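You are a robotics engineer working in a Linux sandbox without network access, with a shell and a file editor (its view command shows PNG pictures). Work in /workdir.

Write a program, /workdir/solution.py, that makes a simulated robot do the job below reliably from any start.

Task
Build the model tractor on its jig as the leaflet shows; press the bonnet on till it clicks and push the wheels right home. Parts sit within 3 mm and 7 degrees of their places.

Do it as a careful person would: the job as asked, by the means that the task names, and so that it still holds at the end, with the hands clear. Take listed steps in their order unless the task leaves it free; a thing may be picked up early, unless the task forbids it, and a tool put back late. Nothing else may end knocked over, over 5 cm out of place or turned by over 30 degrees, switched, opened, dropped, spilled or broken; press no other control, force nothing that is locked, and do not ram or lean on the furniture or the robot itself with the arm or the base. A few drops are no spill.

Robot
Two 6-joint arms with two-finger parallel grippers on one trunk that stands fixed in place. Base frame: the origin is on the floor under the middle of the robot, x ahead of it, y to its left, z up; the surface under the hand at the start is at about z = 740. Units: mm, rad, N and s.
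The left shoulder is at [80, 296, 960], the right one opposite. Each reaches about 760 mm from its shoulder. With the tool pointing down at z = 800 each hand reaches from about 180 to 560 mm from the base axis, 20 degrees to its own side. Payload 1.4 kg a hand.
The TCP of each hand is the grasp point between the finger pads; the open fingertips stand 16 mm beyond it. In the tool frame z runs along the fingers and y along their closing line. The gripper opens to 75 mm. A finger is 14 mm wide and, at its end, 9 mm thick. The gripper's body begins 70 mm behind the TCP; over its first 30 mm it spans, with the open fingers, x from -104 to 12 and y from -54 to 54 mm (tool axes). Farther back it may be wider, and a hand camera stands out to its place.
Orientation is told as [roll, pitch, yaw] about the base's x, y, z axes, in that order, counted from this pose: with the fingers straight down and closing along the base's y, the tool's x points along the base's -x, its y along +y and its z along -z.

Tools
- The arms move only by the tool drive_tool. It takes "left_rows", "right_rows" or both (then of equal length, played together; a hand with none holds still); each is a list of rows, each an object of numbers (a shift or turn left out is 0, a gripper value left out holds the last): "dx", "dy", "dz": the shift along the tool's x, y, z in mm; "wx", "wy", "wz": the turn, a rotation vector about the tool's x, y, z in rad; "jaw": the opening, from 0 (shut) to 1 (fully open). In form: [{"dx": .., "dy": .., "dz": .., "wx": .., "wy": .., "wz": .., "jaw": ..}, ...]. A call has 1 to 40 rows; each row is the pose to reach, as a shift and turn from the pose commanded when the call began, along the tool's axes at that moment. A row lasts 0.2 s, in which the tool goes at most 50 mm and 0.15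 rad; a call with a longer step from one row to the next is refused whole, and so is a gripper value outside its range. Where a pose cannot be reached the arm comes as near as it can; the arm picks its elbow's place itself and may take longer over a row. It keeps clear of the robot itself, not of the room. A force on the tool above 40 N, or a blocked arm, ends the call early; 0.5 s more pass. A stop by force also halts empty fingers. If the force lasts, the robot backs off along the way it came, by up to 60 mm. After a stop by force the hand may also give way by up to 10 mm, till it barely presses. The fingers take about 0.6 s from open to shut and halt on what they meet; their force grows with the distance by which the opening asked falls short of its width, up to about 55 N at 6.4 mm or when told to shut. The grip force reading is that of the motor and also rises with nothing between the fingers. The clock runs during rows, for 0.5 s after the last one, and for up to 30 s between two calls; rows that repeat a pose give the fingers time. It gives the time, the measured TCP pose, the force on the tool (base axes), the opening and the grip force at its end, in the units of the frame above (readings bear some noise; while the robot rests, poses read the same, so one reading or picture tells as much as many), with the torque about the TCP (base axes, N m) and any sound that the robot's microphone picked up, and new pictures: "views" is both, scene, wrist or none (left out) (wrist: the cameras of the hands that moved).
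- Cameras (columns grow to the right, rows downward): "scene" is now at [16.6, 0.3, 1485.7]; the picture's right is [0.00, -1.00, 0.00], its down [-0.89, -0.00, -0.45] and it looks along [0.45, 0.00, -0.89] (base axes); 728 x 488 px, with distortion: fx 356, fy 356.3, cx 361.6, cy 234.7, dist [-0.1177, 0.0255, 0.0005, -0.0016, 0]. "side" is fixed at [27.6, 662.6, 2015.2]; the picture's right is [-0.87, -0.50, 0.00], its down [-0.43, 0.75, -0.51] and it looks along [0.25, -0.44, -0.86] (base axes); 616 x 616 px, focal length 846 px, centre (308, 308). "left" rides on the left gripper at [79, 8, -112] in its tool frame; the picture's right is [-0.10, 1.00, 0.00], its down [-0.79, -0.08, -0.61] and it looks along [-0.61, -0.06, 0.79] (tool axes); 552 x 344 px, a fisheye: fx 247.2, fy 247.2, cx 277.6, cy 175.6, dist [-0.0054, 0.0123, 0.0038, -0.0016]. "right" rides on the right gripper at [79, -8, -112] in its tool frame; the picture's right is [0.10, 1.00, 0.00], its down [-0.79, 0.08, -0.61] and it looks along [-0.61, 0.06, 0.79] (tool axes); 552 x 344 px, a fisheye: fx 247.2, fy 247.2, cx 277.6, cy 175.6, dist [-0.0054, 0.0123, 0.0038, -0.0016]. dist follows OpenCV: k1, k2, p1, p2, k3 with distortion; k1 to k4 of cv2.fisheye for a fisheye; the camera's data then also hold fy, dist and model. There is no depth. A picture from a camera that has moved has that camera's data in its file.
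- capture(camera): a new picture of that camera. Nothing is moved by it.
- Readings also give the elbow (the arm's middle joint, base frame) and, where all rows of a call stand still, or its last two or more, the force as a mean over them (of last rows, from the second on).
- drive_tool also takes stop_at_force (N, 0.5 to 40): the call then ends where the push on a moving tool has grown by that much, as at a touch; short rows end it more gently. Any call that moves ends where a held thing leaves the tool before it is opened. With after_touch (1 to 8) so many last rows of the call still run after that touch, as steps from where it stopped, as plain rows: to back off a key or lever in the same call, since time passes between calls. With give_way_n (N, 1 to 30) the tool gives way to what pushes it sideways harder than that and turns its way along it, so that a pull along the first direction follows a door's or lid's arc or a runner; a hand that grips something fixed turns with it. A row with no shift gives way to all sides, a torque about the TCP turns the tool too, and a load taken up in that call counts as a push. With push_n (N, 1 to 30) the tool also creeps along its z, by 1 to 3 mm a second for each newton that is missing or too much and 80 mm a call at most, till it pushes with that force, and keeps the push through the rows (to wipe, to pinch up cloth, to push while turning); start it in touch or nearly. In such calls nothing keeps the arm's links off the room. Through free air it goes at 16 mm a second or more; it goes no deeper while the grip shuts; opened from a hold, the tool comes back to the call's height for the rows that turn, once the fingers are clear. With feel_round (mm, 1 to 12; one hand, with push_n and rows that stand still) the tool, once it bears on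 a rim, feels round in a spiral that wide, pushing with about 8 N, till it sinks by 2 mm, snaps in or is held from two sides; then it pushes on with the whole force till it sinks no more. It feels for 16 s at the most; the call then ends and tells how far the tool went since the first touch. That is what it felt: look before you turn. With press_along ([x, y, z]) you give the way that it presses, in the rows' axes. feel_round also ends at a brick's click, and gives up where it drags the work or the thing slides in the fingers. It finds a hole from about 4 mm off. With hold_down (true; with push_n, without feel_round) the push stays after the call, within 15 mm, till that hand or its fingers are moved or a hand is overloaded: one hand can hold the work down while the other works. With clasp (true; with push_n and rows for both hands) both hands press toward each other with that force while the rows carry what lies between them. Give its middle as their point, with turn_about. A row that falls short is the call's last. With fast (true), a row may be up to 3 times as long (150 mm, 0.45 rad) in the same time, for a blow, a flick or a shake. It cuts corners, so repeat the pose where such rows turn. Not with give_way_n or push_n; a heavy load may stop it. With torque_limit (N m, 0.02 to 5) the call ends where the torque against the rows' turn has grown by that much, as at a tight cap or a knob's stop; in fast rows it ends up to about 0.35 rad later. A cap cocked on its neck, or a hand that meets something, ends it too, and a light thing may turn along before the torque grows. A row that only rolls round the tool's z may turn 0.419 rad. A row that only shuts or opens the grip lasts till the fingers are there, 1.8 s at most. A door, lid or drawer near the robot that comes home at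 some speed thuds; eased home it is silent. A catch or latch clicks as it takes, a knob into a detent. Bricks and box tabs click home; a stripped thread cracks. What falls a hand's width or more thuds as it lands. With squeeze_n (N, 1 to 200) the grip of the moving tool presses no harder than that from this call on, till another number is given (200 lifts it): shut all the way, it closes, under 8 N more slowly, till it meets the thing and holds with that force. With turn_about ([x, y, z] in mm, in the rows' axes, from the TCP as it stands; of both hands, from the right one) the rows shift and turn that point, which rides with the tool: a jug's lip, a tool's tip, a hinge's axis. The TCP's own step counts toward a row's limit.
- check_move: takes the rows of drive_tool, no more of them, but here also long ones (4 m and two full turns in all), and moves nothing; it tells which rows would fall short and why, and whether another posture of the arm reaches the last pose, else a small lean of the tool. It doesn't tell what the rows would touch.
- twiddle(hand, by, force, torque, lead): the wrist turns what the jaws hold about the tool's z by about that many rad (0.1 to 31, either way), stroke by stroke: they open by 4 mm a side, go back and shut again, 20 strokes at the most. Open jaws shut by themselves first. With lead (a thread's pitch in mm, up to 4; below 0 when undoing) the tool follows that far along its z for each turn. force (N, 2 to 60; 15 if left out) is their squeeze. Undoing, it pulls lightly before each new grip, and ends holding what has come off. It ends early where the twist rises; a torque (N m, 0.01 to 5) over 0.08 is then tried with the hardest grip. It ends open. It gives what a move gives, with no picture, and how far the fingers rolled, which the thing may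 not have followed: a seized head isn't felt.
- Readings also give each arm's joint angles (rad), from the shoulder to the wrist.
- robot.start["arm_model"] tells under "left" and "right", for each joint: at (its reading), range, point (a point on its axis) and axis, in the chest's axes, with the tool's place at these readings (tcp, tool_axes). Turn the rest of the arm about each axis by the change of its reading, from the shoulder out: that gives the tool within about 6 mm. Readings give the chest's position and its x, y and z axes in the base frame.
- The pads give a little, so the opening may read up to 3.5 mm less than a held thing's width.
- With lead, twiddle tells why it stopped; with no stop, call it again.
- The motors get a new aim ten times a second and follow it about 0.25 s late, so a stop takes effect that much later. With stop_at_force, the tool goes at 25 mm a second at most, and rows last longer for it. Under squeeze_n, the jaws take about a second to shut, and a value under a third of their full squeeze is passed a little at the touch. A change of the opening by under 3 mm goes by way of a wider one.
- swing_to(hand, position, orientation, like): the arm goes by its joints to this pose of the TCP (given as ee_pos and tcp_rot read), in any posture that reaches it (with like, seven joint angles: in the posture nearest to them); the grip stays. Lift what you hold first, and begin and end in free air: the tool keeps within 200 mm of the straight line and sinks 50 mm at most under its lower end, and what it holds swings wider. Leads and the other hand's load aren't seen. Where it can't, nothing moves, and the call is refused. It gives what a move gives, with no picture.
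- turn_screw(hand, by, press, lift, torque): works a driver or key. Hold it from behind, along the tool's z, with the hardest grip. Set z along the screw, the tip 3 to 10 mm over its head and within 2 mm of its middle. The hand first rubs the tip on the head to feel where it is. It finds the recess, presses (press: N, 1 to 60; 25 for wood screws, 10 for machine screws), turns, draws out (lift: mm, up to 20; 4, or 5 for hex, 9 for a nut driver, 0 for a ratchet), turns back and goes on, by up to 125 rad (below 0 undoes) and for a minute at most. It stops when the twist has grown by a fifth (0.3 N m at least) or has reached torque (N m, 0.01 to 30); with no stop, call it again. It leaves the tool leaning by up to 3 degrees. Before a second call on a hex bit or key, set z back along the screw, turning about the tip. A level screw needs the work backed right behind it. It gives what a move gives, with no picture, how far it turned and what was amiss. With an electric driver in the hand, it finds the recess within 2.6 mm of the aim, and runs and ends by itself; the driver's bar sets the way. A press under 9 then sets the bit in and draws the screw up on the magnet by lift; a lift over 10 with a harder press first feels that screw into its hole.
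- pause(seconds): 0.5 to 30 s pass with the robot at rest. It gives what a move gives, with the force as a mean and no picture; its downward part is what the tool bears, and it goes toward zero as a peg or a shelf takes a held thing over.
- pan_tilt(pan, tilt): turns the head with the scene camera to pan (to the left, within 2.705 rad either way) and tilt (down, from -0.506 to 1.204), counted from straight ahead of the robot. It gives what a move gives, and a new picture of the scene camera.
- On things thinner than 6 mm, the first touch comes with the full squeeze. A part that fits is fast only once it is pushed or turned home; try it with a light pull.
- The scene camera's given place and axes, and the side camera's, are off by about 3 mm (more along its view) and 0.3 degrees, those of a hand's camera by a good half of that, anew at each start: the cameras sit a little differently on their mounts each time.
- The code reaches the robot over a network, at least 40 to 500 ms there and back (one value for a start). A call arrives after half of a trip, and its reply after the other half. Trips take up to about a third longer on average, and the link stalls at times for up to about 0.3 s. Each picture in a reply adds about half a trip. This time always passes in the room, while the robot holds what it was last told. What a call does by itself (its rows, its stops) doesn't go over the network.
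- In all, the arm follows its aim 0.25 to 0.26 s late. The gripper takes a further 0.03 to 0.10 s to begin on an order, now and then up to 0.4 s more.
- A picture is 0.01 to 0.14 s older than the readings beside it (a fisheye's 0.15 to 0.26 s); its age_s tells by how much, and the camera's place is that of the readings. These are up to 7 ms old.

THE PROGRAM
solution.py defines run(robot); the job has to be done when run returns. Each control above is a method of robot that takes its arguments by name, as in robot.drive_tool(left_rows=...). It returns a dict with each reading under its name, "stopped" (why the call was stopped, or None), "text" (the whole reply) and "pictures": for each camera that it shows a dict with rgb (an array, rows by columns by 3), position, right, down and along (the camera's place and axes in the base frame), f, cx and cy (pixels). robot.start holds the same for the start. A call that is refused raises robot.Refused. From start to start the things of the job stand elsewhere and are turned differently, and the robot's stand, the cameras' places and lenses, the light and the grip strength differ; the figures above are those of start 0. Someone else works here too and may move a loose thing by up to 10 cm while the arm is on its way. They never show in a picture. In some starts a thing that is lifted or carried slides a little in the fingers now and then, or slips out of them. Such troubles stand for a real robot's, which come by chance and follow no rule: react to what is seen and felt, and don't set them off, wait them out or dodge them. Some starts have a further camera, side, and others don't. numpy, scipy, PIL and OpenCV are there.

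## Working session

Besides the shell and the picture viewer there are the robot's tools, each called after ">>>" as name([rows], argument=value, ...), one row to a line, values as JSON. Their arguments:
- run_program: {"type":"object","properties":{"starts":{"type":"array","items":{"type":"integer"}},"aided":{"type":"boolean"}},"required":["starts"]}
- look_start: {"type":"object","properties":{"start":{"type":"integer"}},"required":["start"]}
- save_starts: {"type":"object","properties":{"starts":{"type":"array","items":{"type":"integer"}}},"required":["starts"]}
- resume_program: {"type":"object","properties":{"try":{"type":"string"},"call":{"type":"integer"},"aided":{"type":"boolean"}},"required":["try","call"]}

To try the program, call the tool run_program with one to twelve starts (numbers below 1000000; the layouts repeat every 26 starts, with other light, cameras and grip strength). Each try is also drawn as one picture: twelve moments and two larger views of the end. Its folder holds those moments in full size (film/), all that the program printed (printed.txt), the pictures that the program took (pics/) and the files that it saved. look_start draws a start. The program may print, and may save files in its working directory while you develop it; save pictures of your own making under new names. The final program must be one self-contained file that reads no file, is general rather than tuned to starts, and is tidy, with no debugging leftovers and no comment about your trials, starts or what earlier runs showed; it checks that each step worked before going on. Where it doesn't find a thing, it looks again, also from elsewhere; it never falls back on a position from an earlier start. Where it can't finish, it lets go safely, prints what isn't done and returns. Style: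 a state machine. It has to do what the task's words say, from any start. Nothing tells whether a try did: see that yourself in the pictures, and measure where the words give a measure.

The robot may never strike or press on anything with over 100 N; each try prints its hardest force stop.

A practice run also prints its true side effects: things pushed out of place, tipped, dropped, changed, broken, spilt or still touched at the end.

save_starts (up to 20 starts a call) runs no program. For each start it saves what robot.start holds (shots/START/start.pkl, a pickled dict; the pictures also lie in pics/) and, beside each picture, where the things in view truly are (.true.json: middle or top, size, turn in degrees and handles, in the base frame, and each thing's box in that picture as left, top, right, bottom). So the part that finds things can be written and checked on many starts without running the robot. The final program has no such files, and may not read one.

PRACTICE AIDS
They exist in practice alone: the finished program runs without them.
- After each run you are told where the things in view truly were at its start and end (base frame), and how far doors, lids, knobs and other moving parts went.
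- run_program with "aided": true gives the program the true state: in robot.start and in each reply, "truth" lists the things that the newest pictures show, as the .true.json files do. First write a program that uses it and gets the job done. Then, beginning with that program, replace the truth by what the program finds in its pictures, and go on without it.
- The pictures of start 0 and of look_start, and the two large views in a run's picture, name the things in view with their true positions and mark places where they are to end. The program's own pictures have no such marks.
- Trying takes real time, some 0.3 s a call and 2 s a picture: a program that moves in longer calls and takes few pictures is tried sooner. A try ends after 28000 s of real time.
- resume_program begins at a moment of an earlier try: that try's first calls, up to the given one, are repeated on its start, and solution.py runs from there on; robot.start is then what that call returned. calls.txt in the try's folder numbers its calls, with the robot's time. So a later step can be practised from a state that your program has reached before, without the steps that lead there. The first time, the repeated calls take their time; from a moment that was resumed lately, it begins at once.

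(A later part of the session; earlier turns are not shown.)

```bash
cd /workdir; cat src/00_head.py src/10_geometry.py src/47_slots.py src/55_world.py src/60_arm.py
```

```text
"""Builds the model tractor on its jig, in the order of the leaflet."""
from contextlib import suppress
from copy import copy
from functools import cached_property, lru_cache, partial, reduce
from itertools import count
from types import SimpleNamespace

import cv2
import numpy as np
from scipy import ndimage
from scipy.sparse.csgraph import shortest_path
from scipy.spatial import ConvexHull
from scipy.spatial.transform import Rotation

PIXEL_ORIGIN = -0.5
FIELD_RANGE = 22.0
# ----------------------------------------------------------------------------------------------
# Poses (4 x 4 matrices, mm) and cameras
# ----------------------------------------------------------------------------------------------
EX, EY, EZ = np.eye(3)
TOOL_DOWN = np.diag([-1.0, 1.0, -1.0])
deg = np.radians


def unit(v):
    v = np.asarray(v, float)
    return v / (np.linalg.norm(v, axis=-1, keepdims=True) + 1e-12)


def size(v):
    return np.linalg.norm(v, axis=-1)


def flip(R):
    return np.swapaxes(R, -1, -2)


def turn(w):
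    """Rotation matrices of rotation vectors."""
    w = np.array(w, float)
    return Rotation.from_rotvec(w.reshape(-1, 3)).as_matrix().reshape(w.shape + (3,))


def turn_of(R):
    return Rotation.from_matrix(R[..., :3, :3].reshape(-1, 3, 3)).as_rotvec().reshape(R.shape[:-2] + (3,))


def pose(p=(0, 0, 0), R=np.eye(3)):
    T = np.zeros(np.broadcast_shapes(np.shape(p)[:-1], np.shape(R)[:-2]) + (4, 4))
    T[..., :3, :3], T[..., :3, 3], T[..., 3, 3] = R, p, 1
    return T


def spin(axis, degrees, p=(0, 0, 0)):
    return pose(p, turn(unit(axis) * deg(degrees)[..., None]))


def inv(T):
    R = flip(T[..., :3, :3])
    return pose(-(R @ T[..., :3, 3:])[..., 0], R)


def apply(T, pts):
    """Points carried by a pose; by a batch of poses, all the points by each."""
    pts = np.asarray(pts, float)
    return pts @ flip(T[..., :3, :3]) + (T[..., None, :3, 3] if pts.ndim > 1 and T.ndim > 2 else T[..., :3, 3])


def nudged(T, d):
    """T shifted by d[:3] and turned by d[3:] about its own origin, both in the outer axes."""
    return pose(T[..., :3, 3] + d[..., :3], turn(d[..., 3:]) @ T[..., :3, :3])


def shifted(T, d):
    return pose(T[..., :3, 3] + d, T[..., :3, :3])


def gap(A, B):
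    """The nudge that takes A to B."""
    return np.concatenate([B[..., :3, 3] - A[..., :3, 3], turn_of(B[..., :3, :3] @ flip(A[..., :3, :3]))], -1)


def apart(A, B):
    """Distance (mm) and angle (degrees) between two poses."""
    d = gap(A, B)
    return size(d[..., :3]), np.degrees(size(d[..., 3:]))


def camera_pose(picture):
    axes = np.stack([picture[key] for key in ('right', 'down', 'along')], 1)
    return pose(picture['position'], turn(turn_of(axes)))


class Lens:
    """Maps between camera axes (right, down, along) and pixels."""

    def __init__(self, picture):
        self.f = np.array([picture['f'], picture.get('fy', picture['f'])], float)
        self.c = np.array([picture['cx'], picture['cy']], float) + PIXEL_ORIGIN
        self.fisheye = picture.get('model') == 'fisheye'
        self.k = np.r_[np.asarray(picture.get('dist', []), float), np.zeros(5)][:5]
        self.height, self.width = picture['rgb'].shape[:2]

    def _bend(self, a):
        k, s = self.k, a * a
        return a * (1 + s * (k[0] + s * (k[1] + s * (k[2] + s * k[3]))))

    def _distort(self, xy):
        k, x, y = self.k, xy[..., 0], xy[..., 1]
        s = np.minimum(x * x + y * y, 3.0)
        g = 1 + s * (k[0] + s * (k[1] + s * k[4]))
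        return np.stack([x * g + 2 * k[2] * x * y + k[3] * (s + 2 * x * x),
                         y * g + k[2] * (s + 2 * y * y) + 2 * k[3] * x * y], -1)

    def project(self, p):
        if self.fisheye:
            r = np.hypot(p[..., 0], p[..., 1]) + 1e-9
            a = np.arctan2(r, p[..., 2])
            bent = self._bend(np.minimum(a, 1.3)) + np.maximum(a - 1.3, 0)
            xy = p[..., :2] * (bent / r)[..., None]
        else:
            xy = self._distort(p[..., :2] / np.maximum(p[..., 2:], 1e-3))
        return xy * self.f + self.c

    def rays(self, uv):
        d = (np.asarray(uv, float) - self.c) / self.f
        if self.fisheye:
            r = np.hypot(d[..., 0], d[..., 1]) + 1e-12
            a = r.copy()
            for _ in range(6):
                a += r - self._bend(a)
            return np.concatenate([d * (np.sin(a) / r)[..., None], np.cos(a)[..., None]], -1)
        xy = d.copy()
        for _ in range(15):
            xy += d - self._distort(xy)
        return unit(np.concatenate([xy, np.ones_like(xy[..., :1])], -1))
# ----------------------------------------------------------------------------------------------
# The leaflet's steps
# ----------------------------------------------------------------------------------------------
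def slot(name, place, depth, force=5.0, way_out=EZ, nose=0.0, on='chassis'):
    """Where a part belongs on what carries it, how deep it goes in, the push for it, the way that it comes out,
    and how far its leading face lies from its origin."""
    return SimpleNamespace(name=name, kind=name.split(',')[0], place=place, depth=depth, force=force,
                           way_out=np.asarray(way_out, float), nose=nose, on=on)


SIDES = ((1, 'right'), (-1, 'left'))
SLOTS = [
    slot('radiator', pose((0, 80.9, 45.9)), 5.8),
    slot('engine', pose((0, 39.8, 45.9)), 4.9),
    slot('bonnet', pose((0, 44.5, 70.8)), 15, 14),
    slot('exhaust', pose((0, 17.1, 22.0)), 9.6, on='bonnet'),
    slot('seat', pose((0, -56, 63.7)), 9.0),
    slot('steering wheel', pose((0, -16, 93.9)), 11.3),
    *[slot(f'mudguard, {side}', spin(EZ, 90 - 90 * s, (28 * s, -55, 58.7)), 10.0) for s, side in SIDES],
    *[slot(f'front wheel, {side}', pose((41 * s, 70, 31.7)), 15.6, 8, s * EX, 6.5) for s, side in SIDES],
    *[slot(f'rear wheel, {side}', pose((47.5 * s, -55, 49.7)), 23.4, 8, s * EX, 10.9) for s, side in SIDES],
]
# ----------------------------------------------------------------------------------------------
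# The things of the job, and the room that they leave to the arms
# ----------------------------------------------------------------------------------------------
class Thing:
    """A part: at a place of its own, or held by a hand (then grip is its pose in the tool's frame)."""

    def __init__(self, kind, place=None):
        self.kind, self.shape, self.place = kind, SHAPES[kind], place
        self.hand = self.grip = self.width = self.slot = None
        self.examined = False

    @property
    def pose(self):
        return self.hand.tool @ self.grip if self.hand else self.place

    @property
    def body(self):
        return self.shape, self.pose

    @property
    def middle(self):
        return apply(self.pose, self.shape.middle)

    def forget(self):
        self.place = self.hand = self.grip = self.slot = None
        self.examined = False


def ground_distance(pts):
    return np.minimum(pts[..., 2] - TABLE_Z, np.maximum(beyond_mat(pts) - 2, pts[..., 2]))


def furniture_distance(pts, board):
    """From the leaflet, which stands behind the board, and from the robot's own deck."""
    x, y, z = np.moveaxis(pts, -1, 0)
    leaflet = np.maximum(np.maximum(216 + 0.344 * z - 0.94 * x, np.abs(y) - 212), z - 255)
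    x, y, z = np.moveaxis(pts @ board[:3, :3].T + board[:3, 3], -1, 0)
    return np.minimum(leaflet, np.maximum(np.maximum(x - 160, np.abs(y) - 420), z - 893))


class Obstacles:
    """Bodies at rest, to be kept clear of."""

    def __init__(self, bodies):
        self.shapes = [shape for shape, _ in bodies]
        self.inverses = inv(np.array([T for _, T in bodies]))
        self.middles = np.array([apply(T, shape.middle) for shape, T in bodies])
        self.lo, self.hi, self.radii = (np.array([getattr(shape, key) for shape in self.shapes])[:, None]
                                        for key in ('lo', 'hi', 'radius'))

    def distance(self, moving, limit=FIELD_RANGE, rough=False):
        """The least distance, up to a limit, for each pose of the moving bodies; rough: of corners only."""
        least = np.full(len(moving[0][1]), limit)
        for shape, poses in moving:
            middles = apply(self.inverses, apply(poses, shape.middle))
            near = size(np.maximum(np.maximum(self.lo - middles, middles - self.hi), 0)) < shape.radius + limit
            if near.any():
                near &= shape.outside(apply(inv(poses), self.middles)).T < self.radii + limit
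            for i in np.nonzero(near.any(1))[0]:
                other, close = self.shapes[i], np.nonzero(near[i] & (least > -2))[0]
                ours, theirs = (shape.corners, other.corners) if rough else (shape.skin, other.skin)
                for first in range(0, len(close), 200):
                    some = close[first:first + 200]
                    there = self.inverses[i] @ poses[some]
                    least[some] = np.minimum.reduce([least[some], other.nearness(there, ours, limit),
                                                     shape.nearness(inv(there), theirs, limit)])
        return least


def hand_bodies(tools, opening, finger=FINGER_HULL, palm=PALM_HULL):
    return [(finger, T) for T in finger_poses(tools, opening)] + [(palm, tools)]


def corners(bodies):
    return np.concatenate([apply(T, shape.corners) for shape, T in bodies], -2)
# ----------------------------------------------------------------------------------------------
# One arm. Its joints are soft and have friction and backlash, so a command has to lead the wanted
# angle by a lag that depends on the way that the joint goes. "Links" are angles past the backlash.
# ----------------------------------------------------------------------------------------------
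FULL_OPENING = 75.0


class Setback(Exception):
    """A step could not be done as planned."""


def effort(change):
    """About how far (mm) the hand sweeps in a change of the joint angles."""
    return size(change * (450, 450, 380, 230, 200, 110))


class Arm:
    FRICTION = np.array([9.0, 21.0, 16.0, 17.0, 15.0, 15.0]) * 1e-3
    SAG = np.array([0.0, -3.0, -5.0, 1.0, 0.0, 0.0]) * 1e-3
    STIFFNESS = np.array([80.0, 80.0, 80.0, 15.0, 6.0, 5.0]) * 1e3

    def __init__(self, start, side):
        self.side, self.sign = side, 1 if side == 'left' else -1
        self.chain = Chain(start, side)
        self.command = read_pose(start, side)
        self.mount = self.read_mount = inv(self.command) @ camera_pose(start['pictures'][side])
        self.lens = Lens(start['pictures'][side])
        self.home = self.chain.ik(pose((230, 480 * self.sign, 1000), spin(EZ, 45 * self.sign)[:3, :3] @ TOOL_DOWN))[0]
        self.calibration = Calibration(self.chain, self.mount, pose())
        self.q = self.chain.ik(self.command)[0]
        self.slack, self.trail, self.letdowns = np.zeros(6), [self.home], []
        self.lags = np.array([self.SAG, self.SAG + self.FRICTION, self.SAG - self.FRICTION])
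        self.opening = start[side + '_gripper_width']

    @property
    def links(self):
        return self.q - self.calibration.backlash * self.slack

    @property
    def tool(self):
        return self.tool_at(self.links)

    def tool_at(self, links):
        return self.calibration.camera(links, 0)[0] @ inv(self.mount)

    def limbs(self, links=None):
        """Balls that stand for the forearm and the wrist."""
        points = self.chain.frames(self.links if links is None else links)[2]
        elbow, wrist, hand = (apply(self.calibration.from_base, points[..., i, :]) for i in (2, 3, 4))
        return [(LIMB, pose(p)) for p in [elbow + k * (wrist - elbow) for k in (0, 0.25, 0.5, 0.75, 1)] + [hand]]

    def links_for(self, tools, rounds=3):
        """Link angles for true tool poses in the board frame, and their margins (rad)."""
        links, margin = self.chain.ik(inv(self.calibration.from_base) @ tools)
        links, margin, tools = links.reshape(-1, 6), np.reshape(margin, -1), np.asarray(tools)
        near = np.nonzero(margin > -0.15)[0]
        for _ in range(rounds if len(near) else 0):
            error = self.chain.fk(links[near]) @ inv(self.tool_at(links[near]))
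            links[near], margin[near] = self.chain.ik(error @ tools.reshape(-1, 4, 4)[near])
        return links.reshape(tools.shape[:-2] + (6,)), margin.reshape(tools.shape[:-2])

    def dislike(self, tools):
        """A price for tool poses like those at which a step has failed."""
        return sum(2.5 * np.exp(-(distance / 40) ** 2 - (angle / 25) ** 2)
                   for distance, angle in (apart(tools, tool) for tool in self.letdowns))

    def read(self, reply, passed=()):
        """Takes in a reading; passed holds the link angles that the arm was led through."""
        q = self.chain.ik(read_pose(reply, self.side))[0]
        self.opening = reply[self.side + '_gripper_width']
        if len(passed):
            steps = np.diff([self.links, *passed], axis=0)
            for step in steps * (np.abs(steps) > 1e-3):
                self.slack = np.clip(self.slack + step / 0.006, -1, 1)
        self.q = q

    def lead(self, ways):
        """By how much the command has to lead joints that go up (1), down (-1) or stay (0)."""
        return self.lags[ways, np.arange(6)]

    def led(self, path):
        """Commands that lead the joints along a path of link angles."""
        ways = [np.zeros(6, int)]
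        for step in np.diff([self.links, *path], axis=0):
            ways.append(np.where(np.abs(step) > 3e-4, np.sign(step), ways[-1]).astype(int))
        return path + self.lead(np.array(ways[1:]))

    def learn_lags(self, ways):
        lag = self.chain.ik(self.command)[0] - self.links
        self.lags[ways, np.arange(6)] += 0.6 * np.clip(lag - self.lead(ways), -0.02, 0.02)

    def bearing(self, point, force):
        """What the commands need on top for the tool to press with a force (N) at a point."""
        _, axes, points = self.chain.frames(self.links)
        to_base = inv(self.calibration.from_base)
        return np.cross(axes, apply(to_base, point) - points) @ (to_base[:3, :3] @ force) / self.STIFFNESS


class Stroke:
    """A short straight move after a run-up of every joint. It ends alike each time, despite their friction."""

    RUN_UP = np.array([16.0, 25.0, 25.0, 30.0, 30.0, 30.0]) * 1e-3

    def __init__(self, arm, goal, way_out, length):
        line, margin = arm.links_for(shifted(goal, np.outer(np.linspace(length, 0, round(length / 5.3) + 1), way_out)))
        if margin.min() < 0.03:
            raise Setback(f'the {arm.side} hand is at the end of its reach')
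        self.arm, self.goal, self.ways = arm, goal, np.where(line[-1] > line[0], 1, -1)
        run_up = -self.ways * np.maximum(self.RUN_UP - np.abs(line[-1] - line[0]), 0)
        self.start, self.path = line[0], np.vstack([line[0] + np.outer((1, 1, 0.6, 0.2), run_up), line, line[-1], line[-1]])
        self.lags = arm.lead(np.outer([-1, -1] + [1] * (len(self.path) - 2), self.ways))

    def rows(self, aim):
        """Link angles and commands, first for the way back to the start, then for the stroke to end at the aim."""
        change = np.diff(self.arm.links_for(np.array([self.goal, aim]))[0], axis=0)
        links, start = self.arm.links, self.start + change[0]
        back = np.linspace(links, start, 2 + int(apart(*self.arm.chain.fk([links, start]))[0] / 6))[1:]
        return np.vstack([back, self.path + change]), np.vstack([self.arm.led(back), self.path + self.lags + change])


def paced(arm, path, step):
    """Link angles for rows along a path, at most step mm (or a matching turn) each, slowing at the end."""
    path = np.array([arm.links, *path])
    path = np.vstack([np.linspace(a, b, 1 + int(np.abs(a - b).max() / 0.05), endpoint=False)
                      for a, b in zip(path, path[1:])] + [path[-1]])
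    tools = arm.chain.fk(path)
    distance, angle = apart(tools[:-1], tools[1:])
    gone = np.r_[0, np.cumsum(np.maximum(distance, 6 * angle) / step + 1e-9)]
    share = np.linspace(0, 1, int(1.3 * gone[-1]) + 3)[1:]
    share = 0.4 * share + 0.6 * share ** 2 * (3 - 2 * share)
    return np.stack([np.interp(share * gone[-1], gone, column) for column in path.T], 1)


def as_rows(start, poses):
    steps = inv(start) @ np.array(poses)
    return [dict(zip(('dx', 'dy', 'dz', 'wx', 'wy', 'wz'), map(float, row)))
            for row in np.hstack([steps[:, :3, 3], turn_of(steps)])]


def within_row_limits(start, poses):
    out = []
    for T in poses:
        d = gap(start, T)
        count = int(max(size(d[:3]) / 46, size(d[3:]) / 0.14)) + 1
        out += [nudged(start, d * (i + 1) / count) for i in range(count)]
        start = T
    return out
```

```bash
cd /workdir; cat src/65_cell.py src/68_survey.py
```

```text
# ----------------------------------------------------------------------------------------------
# The robot among the things: moves that keep clear of them, and looks at them
# ----------------------------------------------------------------------------------------------
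def between(A, B, step):
    """Poses on the straight way from A (left out) to B."""
    distance, angle = apart(A, B)
    count = int(max(distance, 3 * angle) / step) + 1
    return nudged(A, np.outer(np.arange(1, count + 1) / count, gap(A, B)))


class Cell:
    def __init__(self, robot):
        self.robot, self.random = robot, np.random.default_rng(1)
        self.arms = [Arm(robot.start, side) for side in ('left', 'right')]
        self.balances = {camera: np.ones(3) for camera in ('left', 'right', 'scene')}
        self.chassis = Thing('chassis', pose())
        self.things = [self.chassis] + [Thing(kind) for kind in MAIN_PAINTS for slot in SLOTS if slot.kind == kind]
        self.views = []
        self.set_board(pose((420, 0, 750)))

    def set_board(self, board):
        self.board = board
        for arm in self.arms:
            arm.calibration.from_base = inv(board)

    def other(self, arm):
        return self.arms[arm is self.arms[0]]

    def thing(self, kind):
        return next(thing for thing in self.things if thing.kind == kind)

    def loose(self):
        return [thing for thing in self.things[1:] if not thing.slot and not thing.hand]

    def missing(self):
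        return [thing for thing in self.loose() if thing.place is None]

    def held_by(self, arm):
        return next((thing for thing in self.things if thing.hand is arm), None)

    def slot_pose(self, slot):
        """Where a part belongs, and the way that it comes out."""
        base = self.thing(slot.on).pose
        return base @ slot.place, base[:3, :3] @ slot.way_out

    def bodies(self, *left_out):
        return FIXTURES + [thing.body for thing in self.things if thing not in left_out and thing.pose is not None]

    def robot_bodies(self, *arms):
        return [body for arm in arms for body in hand_bodies(arm.tool, arm.opening, FINGER, PALM) + arm.limbs()]

    # -- room to move ---------------------------------------------------------------------------
    def obstacles(self, arm, more=()):
        other = self.other(arm)
        return Obstacles([*self.bodies(self.held_by(arm)), *hand_bodies(other.tool, other.opening), *other.limbs(), *more])

    def clearance(self, arm, links, obstacles, rough=False):
        tools, held = arm.tool_at(links), self.held_by(arm)
        moving = hand_bodies(tools, arm.opening) + arm.limbs(links) + ([(held.shape, tools @ held.grip)] if held else [])
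        pts = corners(moving)
        return np.minimum(np.minimum(ground_distance(pts), furniture_distance(pts, self.board)).min(-1),
                          obstacles.distance(moving, rough=rough))

    def vias(self, arm, ends):
        """Postures above and behind the ends of a move, toward home, and some at random."""
        tools = arm.tool_at(ends)
        near, margin = arm.links_for(np.concatenate([shifted(tools, EZ * d) for d in (25, 60, 110)]
                                                    + [backed(tools, d) for d in (30, 80, 150)]), 1)
        folded = [ends + share * (arm.home - ends) * (0, 1, 1, 1, 0, 0) for share in (0.15, 0.3, 0.6, 1.0)]
        drawn = ends[0] + self.random.random((30, 6)) * (ends[1] - ends[0])
        drawn += self.random.random((30, 1)) * (arm.home - drawn) + self.random.normal(0, 0.2, (30, 6))
        return np.clip(np.vstack([near[margin > 0.04], *folded, arm.home, *arm.trail, drawn]),
                       arm.chain.lo + 0.04, arm.chain.hi - 0.04)

    def route(self, arm, goal):
        """Link angles to pass on a clear way to the goal, or None."""
        ends, obstacles = np.array([arm.links, goal]), self.obstacles(arm)
        room = self.clearance(arm, ends, obstacles) * 0.8 - 1.5

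        def clear(links, rough):
            need = np.minimum((room + effort(links[:, None] - ends) / 6).min(1), FIELD_RANGE - 2)
            return self.clearance(arm, links, obstacles, rough) >= need

        @lru_cache(None)
        def passable(a, b):
            links = np.linspace(nodes[a], nodes[b], 2 + int(lengths[a, b] / 14))
            return clear(links[1::2], True).all() and clear(links, False).all()

        vias = self.vias(arm, ends)
        nodes = np.vstack([ends, vias[clear(vias, True)]])
        lengths = effort(nodes[:, None] - nodes) + 20
        for _ in range(70):
            onward, path = shortest_path(lengths, indices=1, return_predecessors=True)[1], [0]
            if onward[0] < 0:
                break
            while path[-1] != 1:
                path.append(onward[path[-1]])
            blocked = next((edge for edge in zip(path, path[1:]) if not passable(*sorted(edge))), None)
            if blocked is None:
                return list(nodes[path[1:]])
            lengths[blocked] = lengths[blocked[::-1]] = np.inf
        return None

    # -- moves ----------------------------------------------------------------------------------
    def drive(self, arm, commands, passed=(), opening=None):
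        """Plays commanded poses; passed holds the link angles that they are to bring about."""
        commands = within_row_limits(arm.command, commands)
        while commands:
            now, commands = commands[:40], commands[40:]
            rows = as_rows(arm.command, now)
            if opening is not None:
                rows[0]['jaw'] = float(np.clip(opening / FULL_OPENING, 0, 1))
            reply = self.robot.drive_tool(**{arm.side + '_rows': rows})
            arm.command = now[-1]
            if reply['stopped']:
                break
        for each in self.arms:
            each.read(reply, passed if each is arm and not reply['stopped'] else ())
        if reply['stopped']:
            arm.command = read_pose(reply, arm.side)
            raise Setback(f"the {arm.side} hand was {reply['stopped']}")
        return reply

    def follow(self, arm, path, step, rest=2, opening=None):
        path = paced(arm, path, step)
        commands = arm.chain.fk(arm.led(path))
        return self.drive(arm, [*commands] + [commands[-1]] * rest, path, opening)

    def travel(self, arm, goal, opening=None, way=None):
        way = way or self.route(arm, goal)
        if way is None:
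            raise Setback(f'the {arm.side} hand has no clear way')
        arm.trail = arm.trail[-10:] + [arm.links, *way[:-1]]
        self.follow(arm, way, 32, opening=opening)

    def slide(self, arm, tool, step=7):
        """A straight move of the tool."""
        links, margin = arm.links_for(between(arm.tool, tool, 6))
        if margin.min() < 0.01:
            raise Setback(f'the {arm.side} hand is at the end of its reach')
        return self.follow(arm, links, step)

    def strike(self, stroke, aim):
        path, commands = stroke.rows(aim)
        return self.drive(stroke.arm, stroke.arm.chain.fk(commands), path)

    def press(self, arm, tool, point, force):
        """A straight move of the tool, at whose end it presses with a force."""
        path = paced(arm, arm.links_for(between(arm.tool, tool, 6))[0], 5)
        path = np.vstack([path, [path[-1]] * 5])
        share = np.clip(np.arange(len(path)) - len(path) + 7, 0, 4) / 4
        return self.drive(arm, arm.chain.fk(arm.led(path) + np.outer(share, arm.bearing(point, force))), path)

    def ease(self, arm):
        """Takes the load off the joints."""
        now, slack = arm.chain.ik(arm.command)[0], arm.links + arm.SAG
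        return self.drive(arm, arm.chain.fk(np.linspace(now, slack, 3)[1:]))

    def set_jaws(self, arm, opening):
        return self.drive(arm, [arm.command], opening=opening)

    def park(self, *arms):
        """Takes arms home, in an order that leaves each a way."""
        arms = [arm for arm in arms if effort(arm.links - arm.home) > 30]
        while arms:
            arm, way = next(((arm, way) for arm in arms for way in [self.route(arm, arm.home)] if way), (arms[0], None))
            self.travel(arm, arm.home, way=way)
            arms.remove(arm)

    # -- looks ----------------------------------------------------------------------------------
    def look(self, arm):
        picture = self.robot.capture(camera=arm.side)['pictures'][arm.side]
        calibration = arm.calibration
        arm.q = arm.chain.ik(camera_pose(picture) @ inv(arm.read_mount))[0]
        guess, spread = calibration.camera(arm.q, arm.slack)[0], calibration.spread(arm.q, arm.slack)
        located = locate_camera(picture['rgb'], Lens(picture), guess, spread)
        if located:
            calibration.learn(arm.q, arm.slack, *located)
        view = self.view(arm.side, picture, calibration.camera(arm.q, arm.slack)[0], 1.0 if located else 0.3)
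        self.views = self.views[-39:] + [view]
        return view

    def view(self, camera, picture, cam, trust):
        self.balances[camera] = white_balance(picture['rgb'], self.balances[camera])
        return View(picture, cam, self.robot_bodies(*self.arms), self.balances[camera], trust)

    def viewpoints(self, arm, target, near, far, count=2500):
        """Link angles and camera poses, at random, that show a point above the fingers."""
        draw = self.random.uniform
        toward = apply(self.board, target) - arm.chain.points[0]
        R = (spin(EZ, np.degrees(np.arctan2(toward[1], toward[0])) + draw(-20, 20, count))
             @ spin(EY, draw(-65, 10, count)) @ spin(EX, draw(-50, 50, count)) @ spin(EZ, draw(-115, 115, count)))
        cams = inv(self.board) @ R @ pose(R=TOOL_DOWN) @ arm.mount
        rays = arm.lens.rays(np.stack([draw(100, 455, count), draw(50, 120, count)], 1))
        cams[:, :3, 3] = target - (cams[:, :3, :3] @ rays[..., None])[..., 0] * draw(near, far, (count, 1))
        tools = cams @ inv(arm.mount)
        lowest = 35 if len(arm.calibration.samples) > 1 else 140
        good = (arm.chain.ik(self.board @ tools)[1] > 0.15) & (tools[:, 2, 3] > lowest) & (cams[:, 2, 3] > 70)
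        if not good.any():
            return np.zeros((0, 6)), cams[good]
        links, margin = arm.links_for(tools[good], 1)
        return links[margin > 0.1], cams[good][margin > 0.1]

    def go_to_see(self, arms, pts, hidden_by, price, near=150, far=270, keep_off=()):
        """Takes one of the arms to where some points show best; price rates the directions of view."""
        target, choices = pts.mean(0), []
        for arm in arms:
            links, cams = self.viewpoints(arm, target, near, far)
            sight = target - cams[:, :3, 3]
            marks = in_frame(arm.lens, apply(inv(cams), MAT_MARKS), 10)
            mat = (marks[1] & (marks[0][..., 1] < 170) & (size(MAT_MARKS - cams[:, None, :3, 3]) < 380)).sum(1)
            costs = (price(unit(sight)) + size(sight) / 100 + effort(links - arm.links) / 1200
                     + np.maximum(12 - mat, 0) / 4)
            best, obstacles = np.argsort(costs), self.obstacles(arm, keep_off)
            for rough, kept in ((True, 40), (False, 25)):
                best = best[self.clearance(arm, links[best], obstacles, rough) > 18][:kept] if len(best) else best
            bodies = hidden_by + self.robot_bodies(self.other(arm))
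            for i in best:
                d = pts - cams[i, :3, 3]
                own = hand_bodies(cams[i] @ inv(arm.mount), arm.opening, FINGER, PALM)
                shown = in_frame(arm.lens, apply(inv(cams[i]), pts), 12)[1]
                shown &= reach_along(bodies + own, cams[i, :3, 3], unit(d)) > size(d) - 1
                choices.append((costs[i] + 4 * (1 - shown.mean()), arm, links[i]))
        for _, arm, links in sorted(choices, key=lambda choice: choice[0])[:8]:
            way = self.route(arm, links)
            if way:
                self.travel(arm, links, way=way)
                return arm
        raise Setback('no hand can look there')

    def look_from_head(self):
        picture = self.robot.capture(camera='scene')['pictures']['scene']
        guess = inv(self.board) @ camera_pose(picture)
        located = locate_head(picture, guess)
        return self.view('scene', picture, guess if located is None else located, 0.3)
# ----------------------------------------------------------------------------------------------
# Finding the board and the parts
# ----------------------------------------------------------------------------------------------
MAT_HEIGHT = 750.0
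HEAD_AIMS = [(0, 1.05), (0, 0.9), (0.3, 1.0), (-0.3, 1.0), (0, 1.2), (0.6, 0.9), (-0.6, 0.9)]
SEARCH_SPOTS = [(60, -60), (60, 60), (120, -230), (-20, -250), (-100, 0), (100, 260), (-60, 280), (0, 420), (0, -420)]
CHASSIS_LEEWAY = leeway((0.7, 0.7, 0.2), (0.15, 0.2, 0.4))


def cube(middle, half):
    return np.asarray(middle) + box(pm(half), pm(half), (0, half), '')[0][0]


def slanted(d):
    """A price for directions of view: least for one that is steep, but clear of the glare from above."""
    return 6 * (d[:, 2] + 0.83) ** 2 + 8 * np.maximum(-d[:, 2] - 0.9, 0)


def differs(pts, before, after):
    """Whether the colours at some points have changed from one view to another."""
    colours = [view.colours(view.pixels(pts)[0][None])[0] for view in (before, after)]
    return (size(colours[0] - colours[1]) > 45).mean() > 0.15


class Survey:
    def __init__(self, cell):
        self.cell, self.overview, self.mistakes = cell, None, []

    def find_board(self):
        for pan, tilt in HEAD_AIMS:
            board = find_board(self.cell.robot.pan_tilt(pan=pan, tilt=tilt)['pictures']['scene'], MAT_HEIGHT)
            if board is not None:
                return self.cell.set_board(board)
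        raise Setback('the board is not to be seen')

    def calibrate(self, arm):
        """Looks at the mat's corners and at the chassis, to learn where the camera and the fingers truly are."""
        cell = self.cell
        targets = [(-60, 230 * arm.sign, 0), (100, 230 * arm.sign, 0), (0, 70, 50), (0, -55, 60)]
        for attempt in range(9):
            if len(arm.calibration.samples) < len(targets):
                cell.go_to_see([arm], cube(targets[len(arm.calibration.samples)], 20), [],
                               lambda d: 2 * (d[:, 2] + 1) + cell.random.random(len(d)), 200, 300)
                view = cell.look(arm)
                if attempt == 0:
                    self.find_fingers(arm, view)
        cell.park(arm)
        if len(arm.calibration.samples) < len(targets):
            raise Setback(f"the {arm.side} camera does not find the mat's grid")

    @staticmethod
    def find_fingers(arm, view):
        fingers = Shape(both_sides(moved(FINGER.solids, pose(EY * arm.opening / 2)), 1), 2)
        view = copy(view)
        view.cam, view.eye, view.robot, view.trust = arm.read_mount, arm.read_mount[:3, 3], [(PALM, pose())], 1.0
        fit = fit_edges(fingers, pose(), [view], [], leeway(1.7, 0.2))
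        arm.mount = inv(fit.pose) @ arm.read_mount
        note('mount', show(fit.pose), '%.2f' % fit.share)

    def find_chassis(self):
        cell = self.cell
        fit = fit_edges(CHASSIS, pose(), cell.views, cell.bodies(cell.chassis), CHASSIS_LEEWAY)
        note('chassis', show(fit.pose), '%.2f' % fit.share)
        if fit.share < 0.35:
            raise Setback('the chassis is not on its jig')
        cell.chassis.place = fit.pose

    def take_stock(self):
        """From the head: notices which loose parts have moved, and finds those whose places are not known."""
        cell = self.cell
        cell.park(*cell.arms)
        before, self.overview = self.overview, cell.look_from_head()
        for thing in cell.loose():
            if before and thing.place is not None and differs(apply(thing.place, thing.shape.skin), before, self.overview):
                note('changed', thing.kind)
                thing.forget()
        self.find_in_holders(self.overview)
        self.find_in(self.overview)

    def find_in_holders(self, view):
        cell = self.cell
        for thing in cell.missing():
            for place in HOLDERS.get(thing.kind, []):
                if not any(size(T[:3, 3] - place) < 15 for shape, T in cell.bodies() if shape is thing.shape):
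                    patch = Patch(view, place + thing.shape.middle, 80, 1.5, cell.bodies())
                    found = match(thing.shape, pose(place), [patch], 3)
                    note('holder', thing.kind, '%.2f' % found.quality)
                    if found.quality > 0.06:
                        thing.place = pose(place)
                        break

    def find_in(self, view):
        cell = self.cell
        if not cell.missing():
            return
        patch = Patch(view, np.array([60, 0, 8.0]), (280, 560), 2.0, cell.bodies())
        for thing in cell.missing():
            spots = [spot for spot in patch.spots(thing.kind)
                     if not any(kind == thing.kind and size(spot[:2] - at[:2]) < 20 for kind, at in self.mistakes)]
            rivals = sum(MAIN_PAINTS[other.kind] == MAIN_PAINTS[thing.kind] for other in cell.missing())
            found = max((recognise(thing.kind, spot, [view], cell.bodies(), 4 + 0.5 * thing.shape.radius)
                         for spot in spots[:rivals + 1]), key=lambda found: found.worth, default=None)
            if found and found.quality > 0.15:
                thing.place = found.pose
                patch.allow_for(*thing.body)

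    def search(self, thing):
        """Looks round with the hands for a part that the head does not see."""
        cell = self.cell
        for x, y in SEARCH_SPOTS:
            with suppress(Setback):
                arm = cell.go_to_see(cell.arms, cube((x, y, 0), 45), cell.bodies(), lambda d: d[:, 0] + d[:, 2], 230, 330)
                self.find_in(cell.look(arm))
                cell.park(arm)
            if thing.place is not None:
                return
        self.mistakes = []
        raise Setback(f'the {thing.kind} is not to be seen')

    def examine(self, thing):
        """Finds how a part lies, from two sides or more; and its neighbours too, where they show."""
        cell, views = self.cell, []
        spot, pts = thing.middle, apply(thing.place, thing.shape.skin[::len(thing.shape.skin) // 25])
        for _ in range(4):
            seen = np.array([unit(spot - view.eye) for view in views] + [EZ])
            arm = cell.go_to_see(cell.arms, pts, cell.bodies(thing),
                                 lambda d: slanted(d) + 12 * np.maximum(d @ seen.T - 0.75, 0).sum(1), 160, 260)
            views.append(cell.look(arm))
            if len(views) > 1 and self.identify(thing, views):
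                break
        else:
            self.mistakes.append((thing.kind, spot))
            thing.forget()
        if not thing.examined:
            raise Setback(f'the {thing.kind} is not where it seemed to be')
        for other in cell.loose():
            if other.place is not None and not other.examined and size(other.middle - spot) < 130:
                pts = apply(other.place, other.shape.skin)
                if all(view.sees(pts, cell.bodies(other)).mean() > 0.7 for view in views):
                    self.identify(other, views)

    def identify(self, thing, views):
        """Sets the pose of the part that the views show at a thing's place: itself, or one of its paint and size."""
        cell = self.cell
        rivals = {other.kind: other for other in cell.loose() if not other.examined and other.kind not in HOLDERS
                  and MAIN_PAINTS[other.kind] == MAIN_PAINTS[thing.kind]}
        found, which = max(((recognise(kind, thing.middle, views, cell.bodies(thing), 4 + 0.4 * thing.shape.radius), other)
                            for kind, other in {**rivals, thing.kind: thing}.items()), key=lambda pair: pair[0].worth)
        note('  identify', thing.kind, which.kind, 'q%.2f e%.2f' % (found.quality, found.share), show(found.pose))
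        if found.quality < 0.3 or found.share < 0.42:
            return False
        thing.forget()
        which.place, which.examined = found.pose, True
        return True
```

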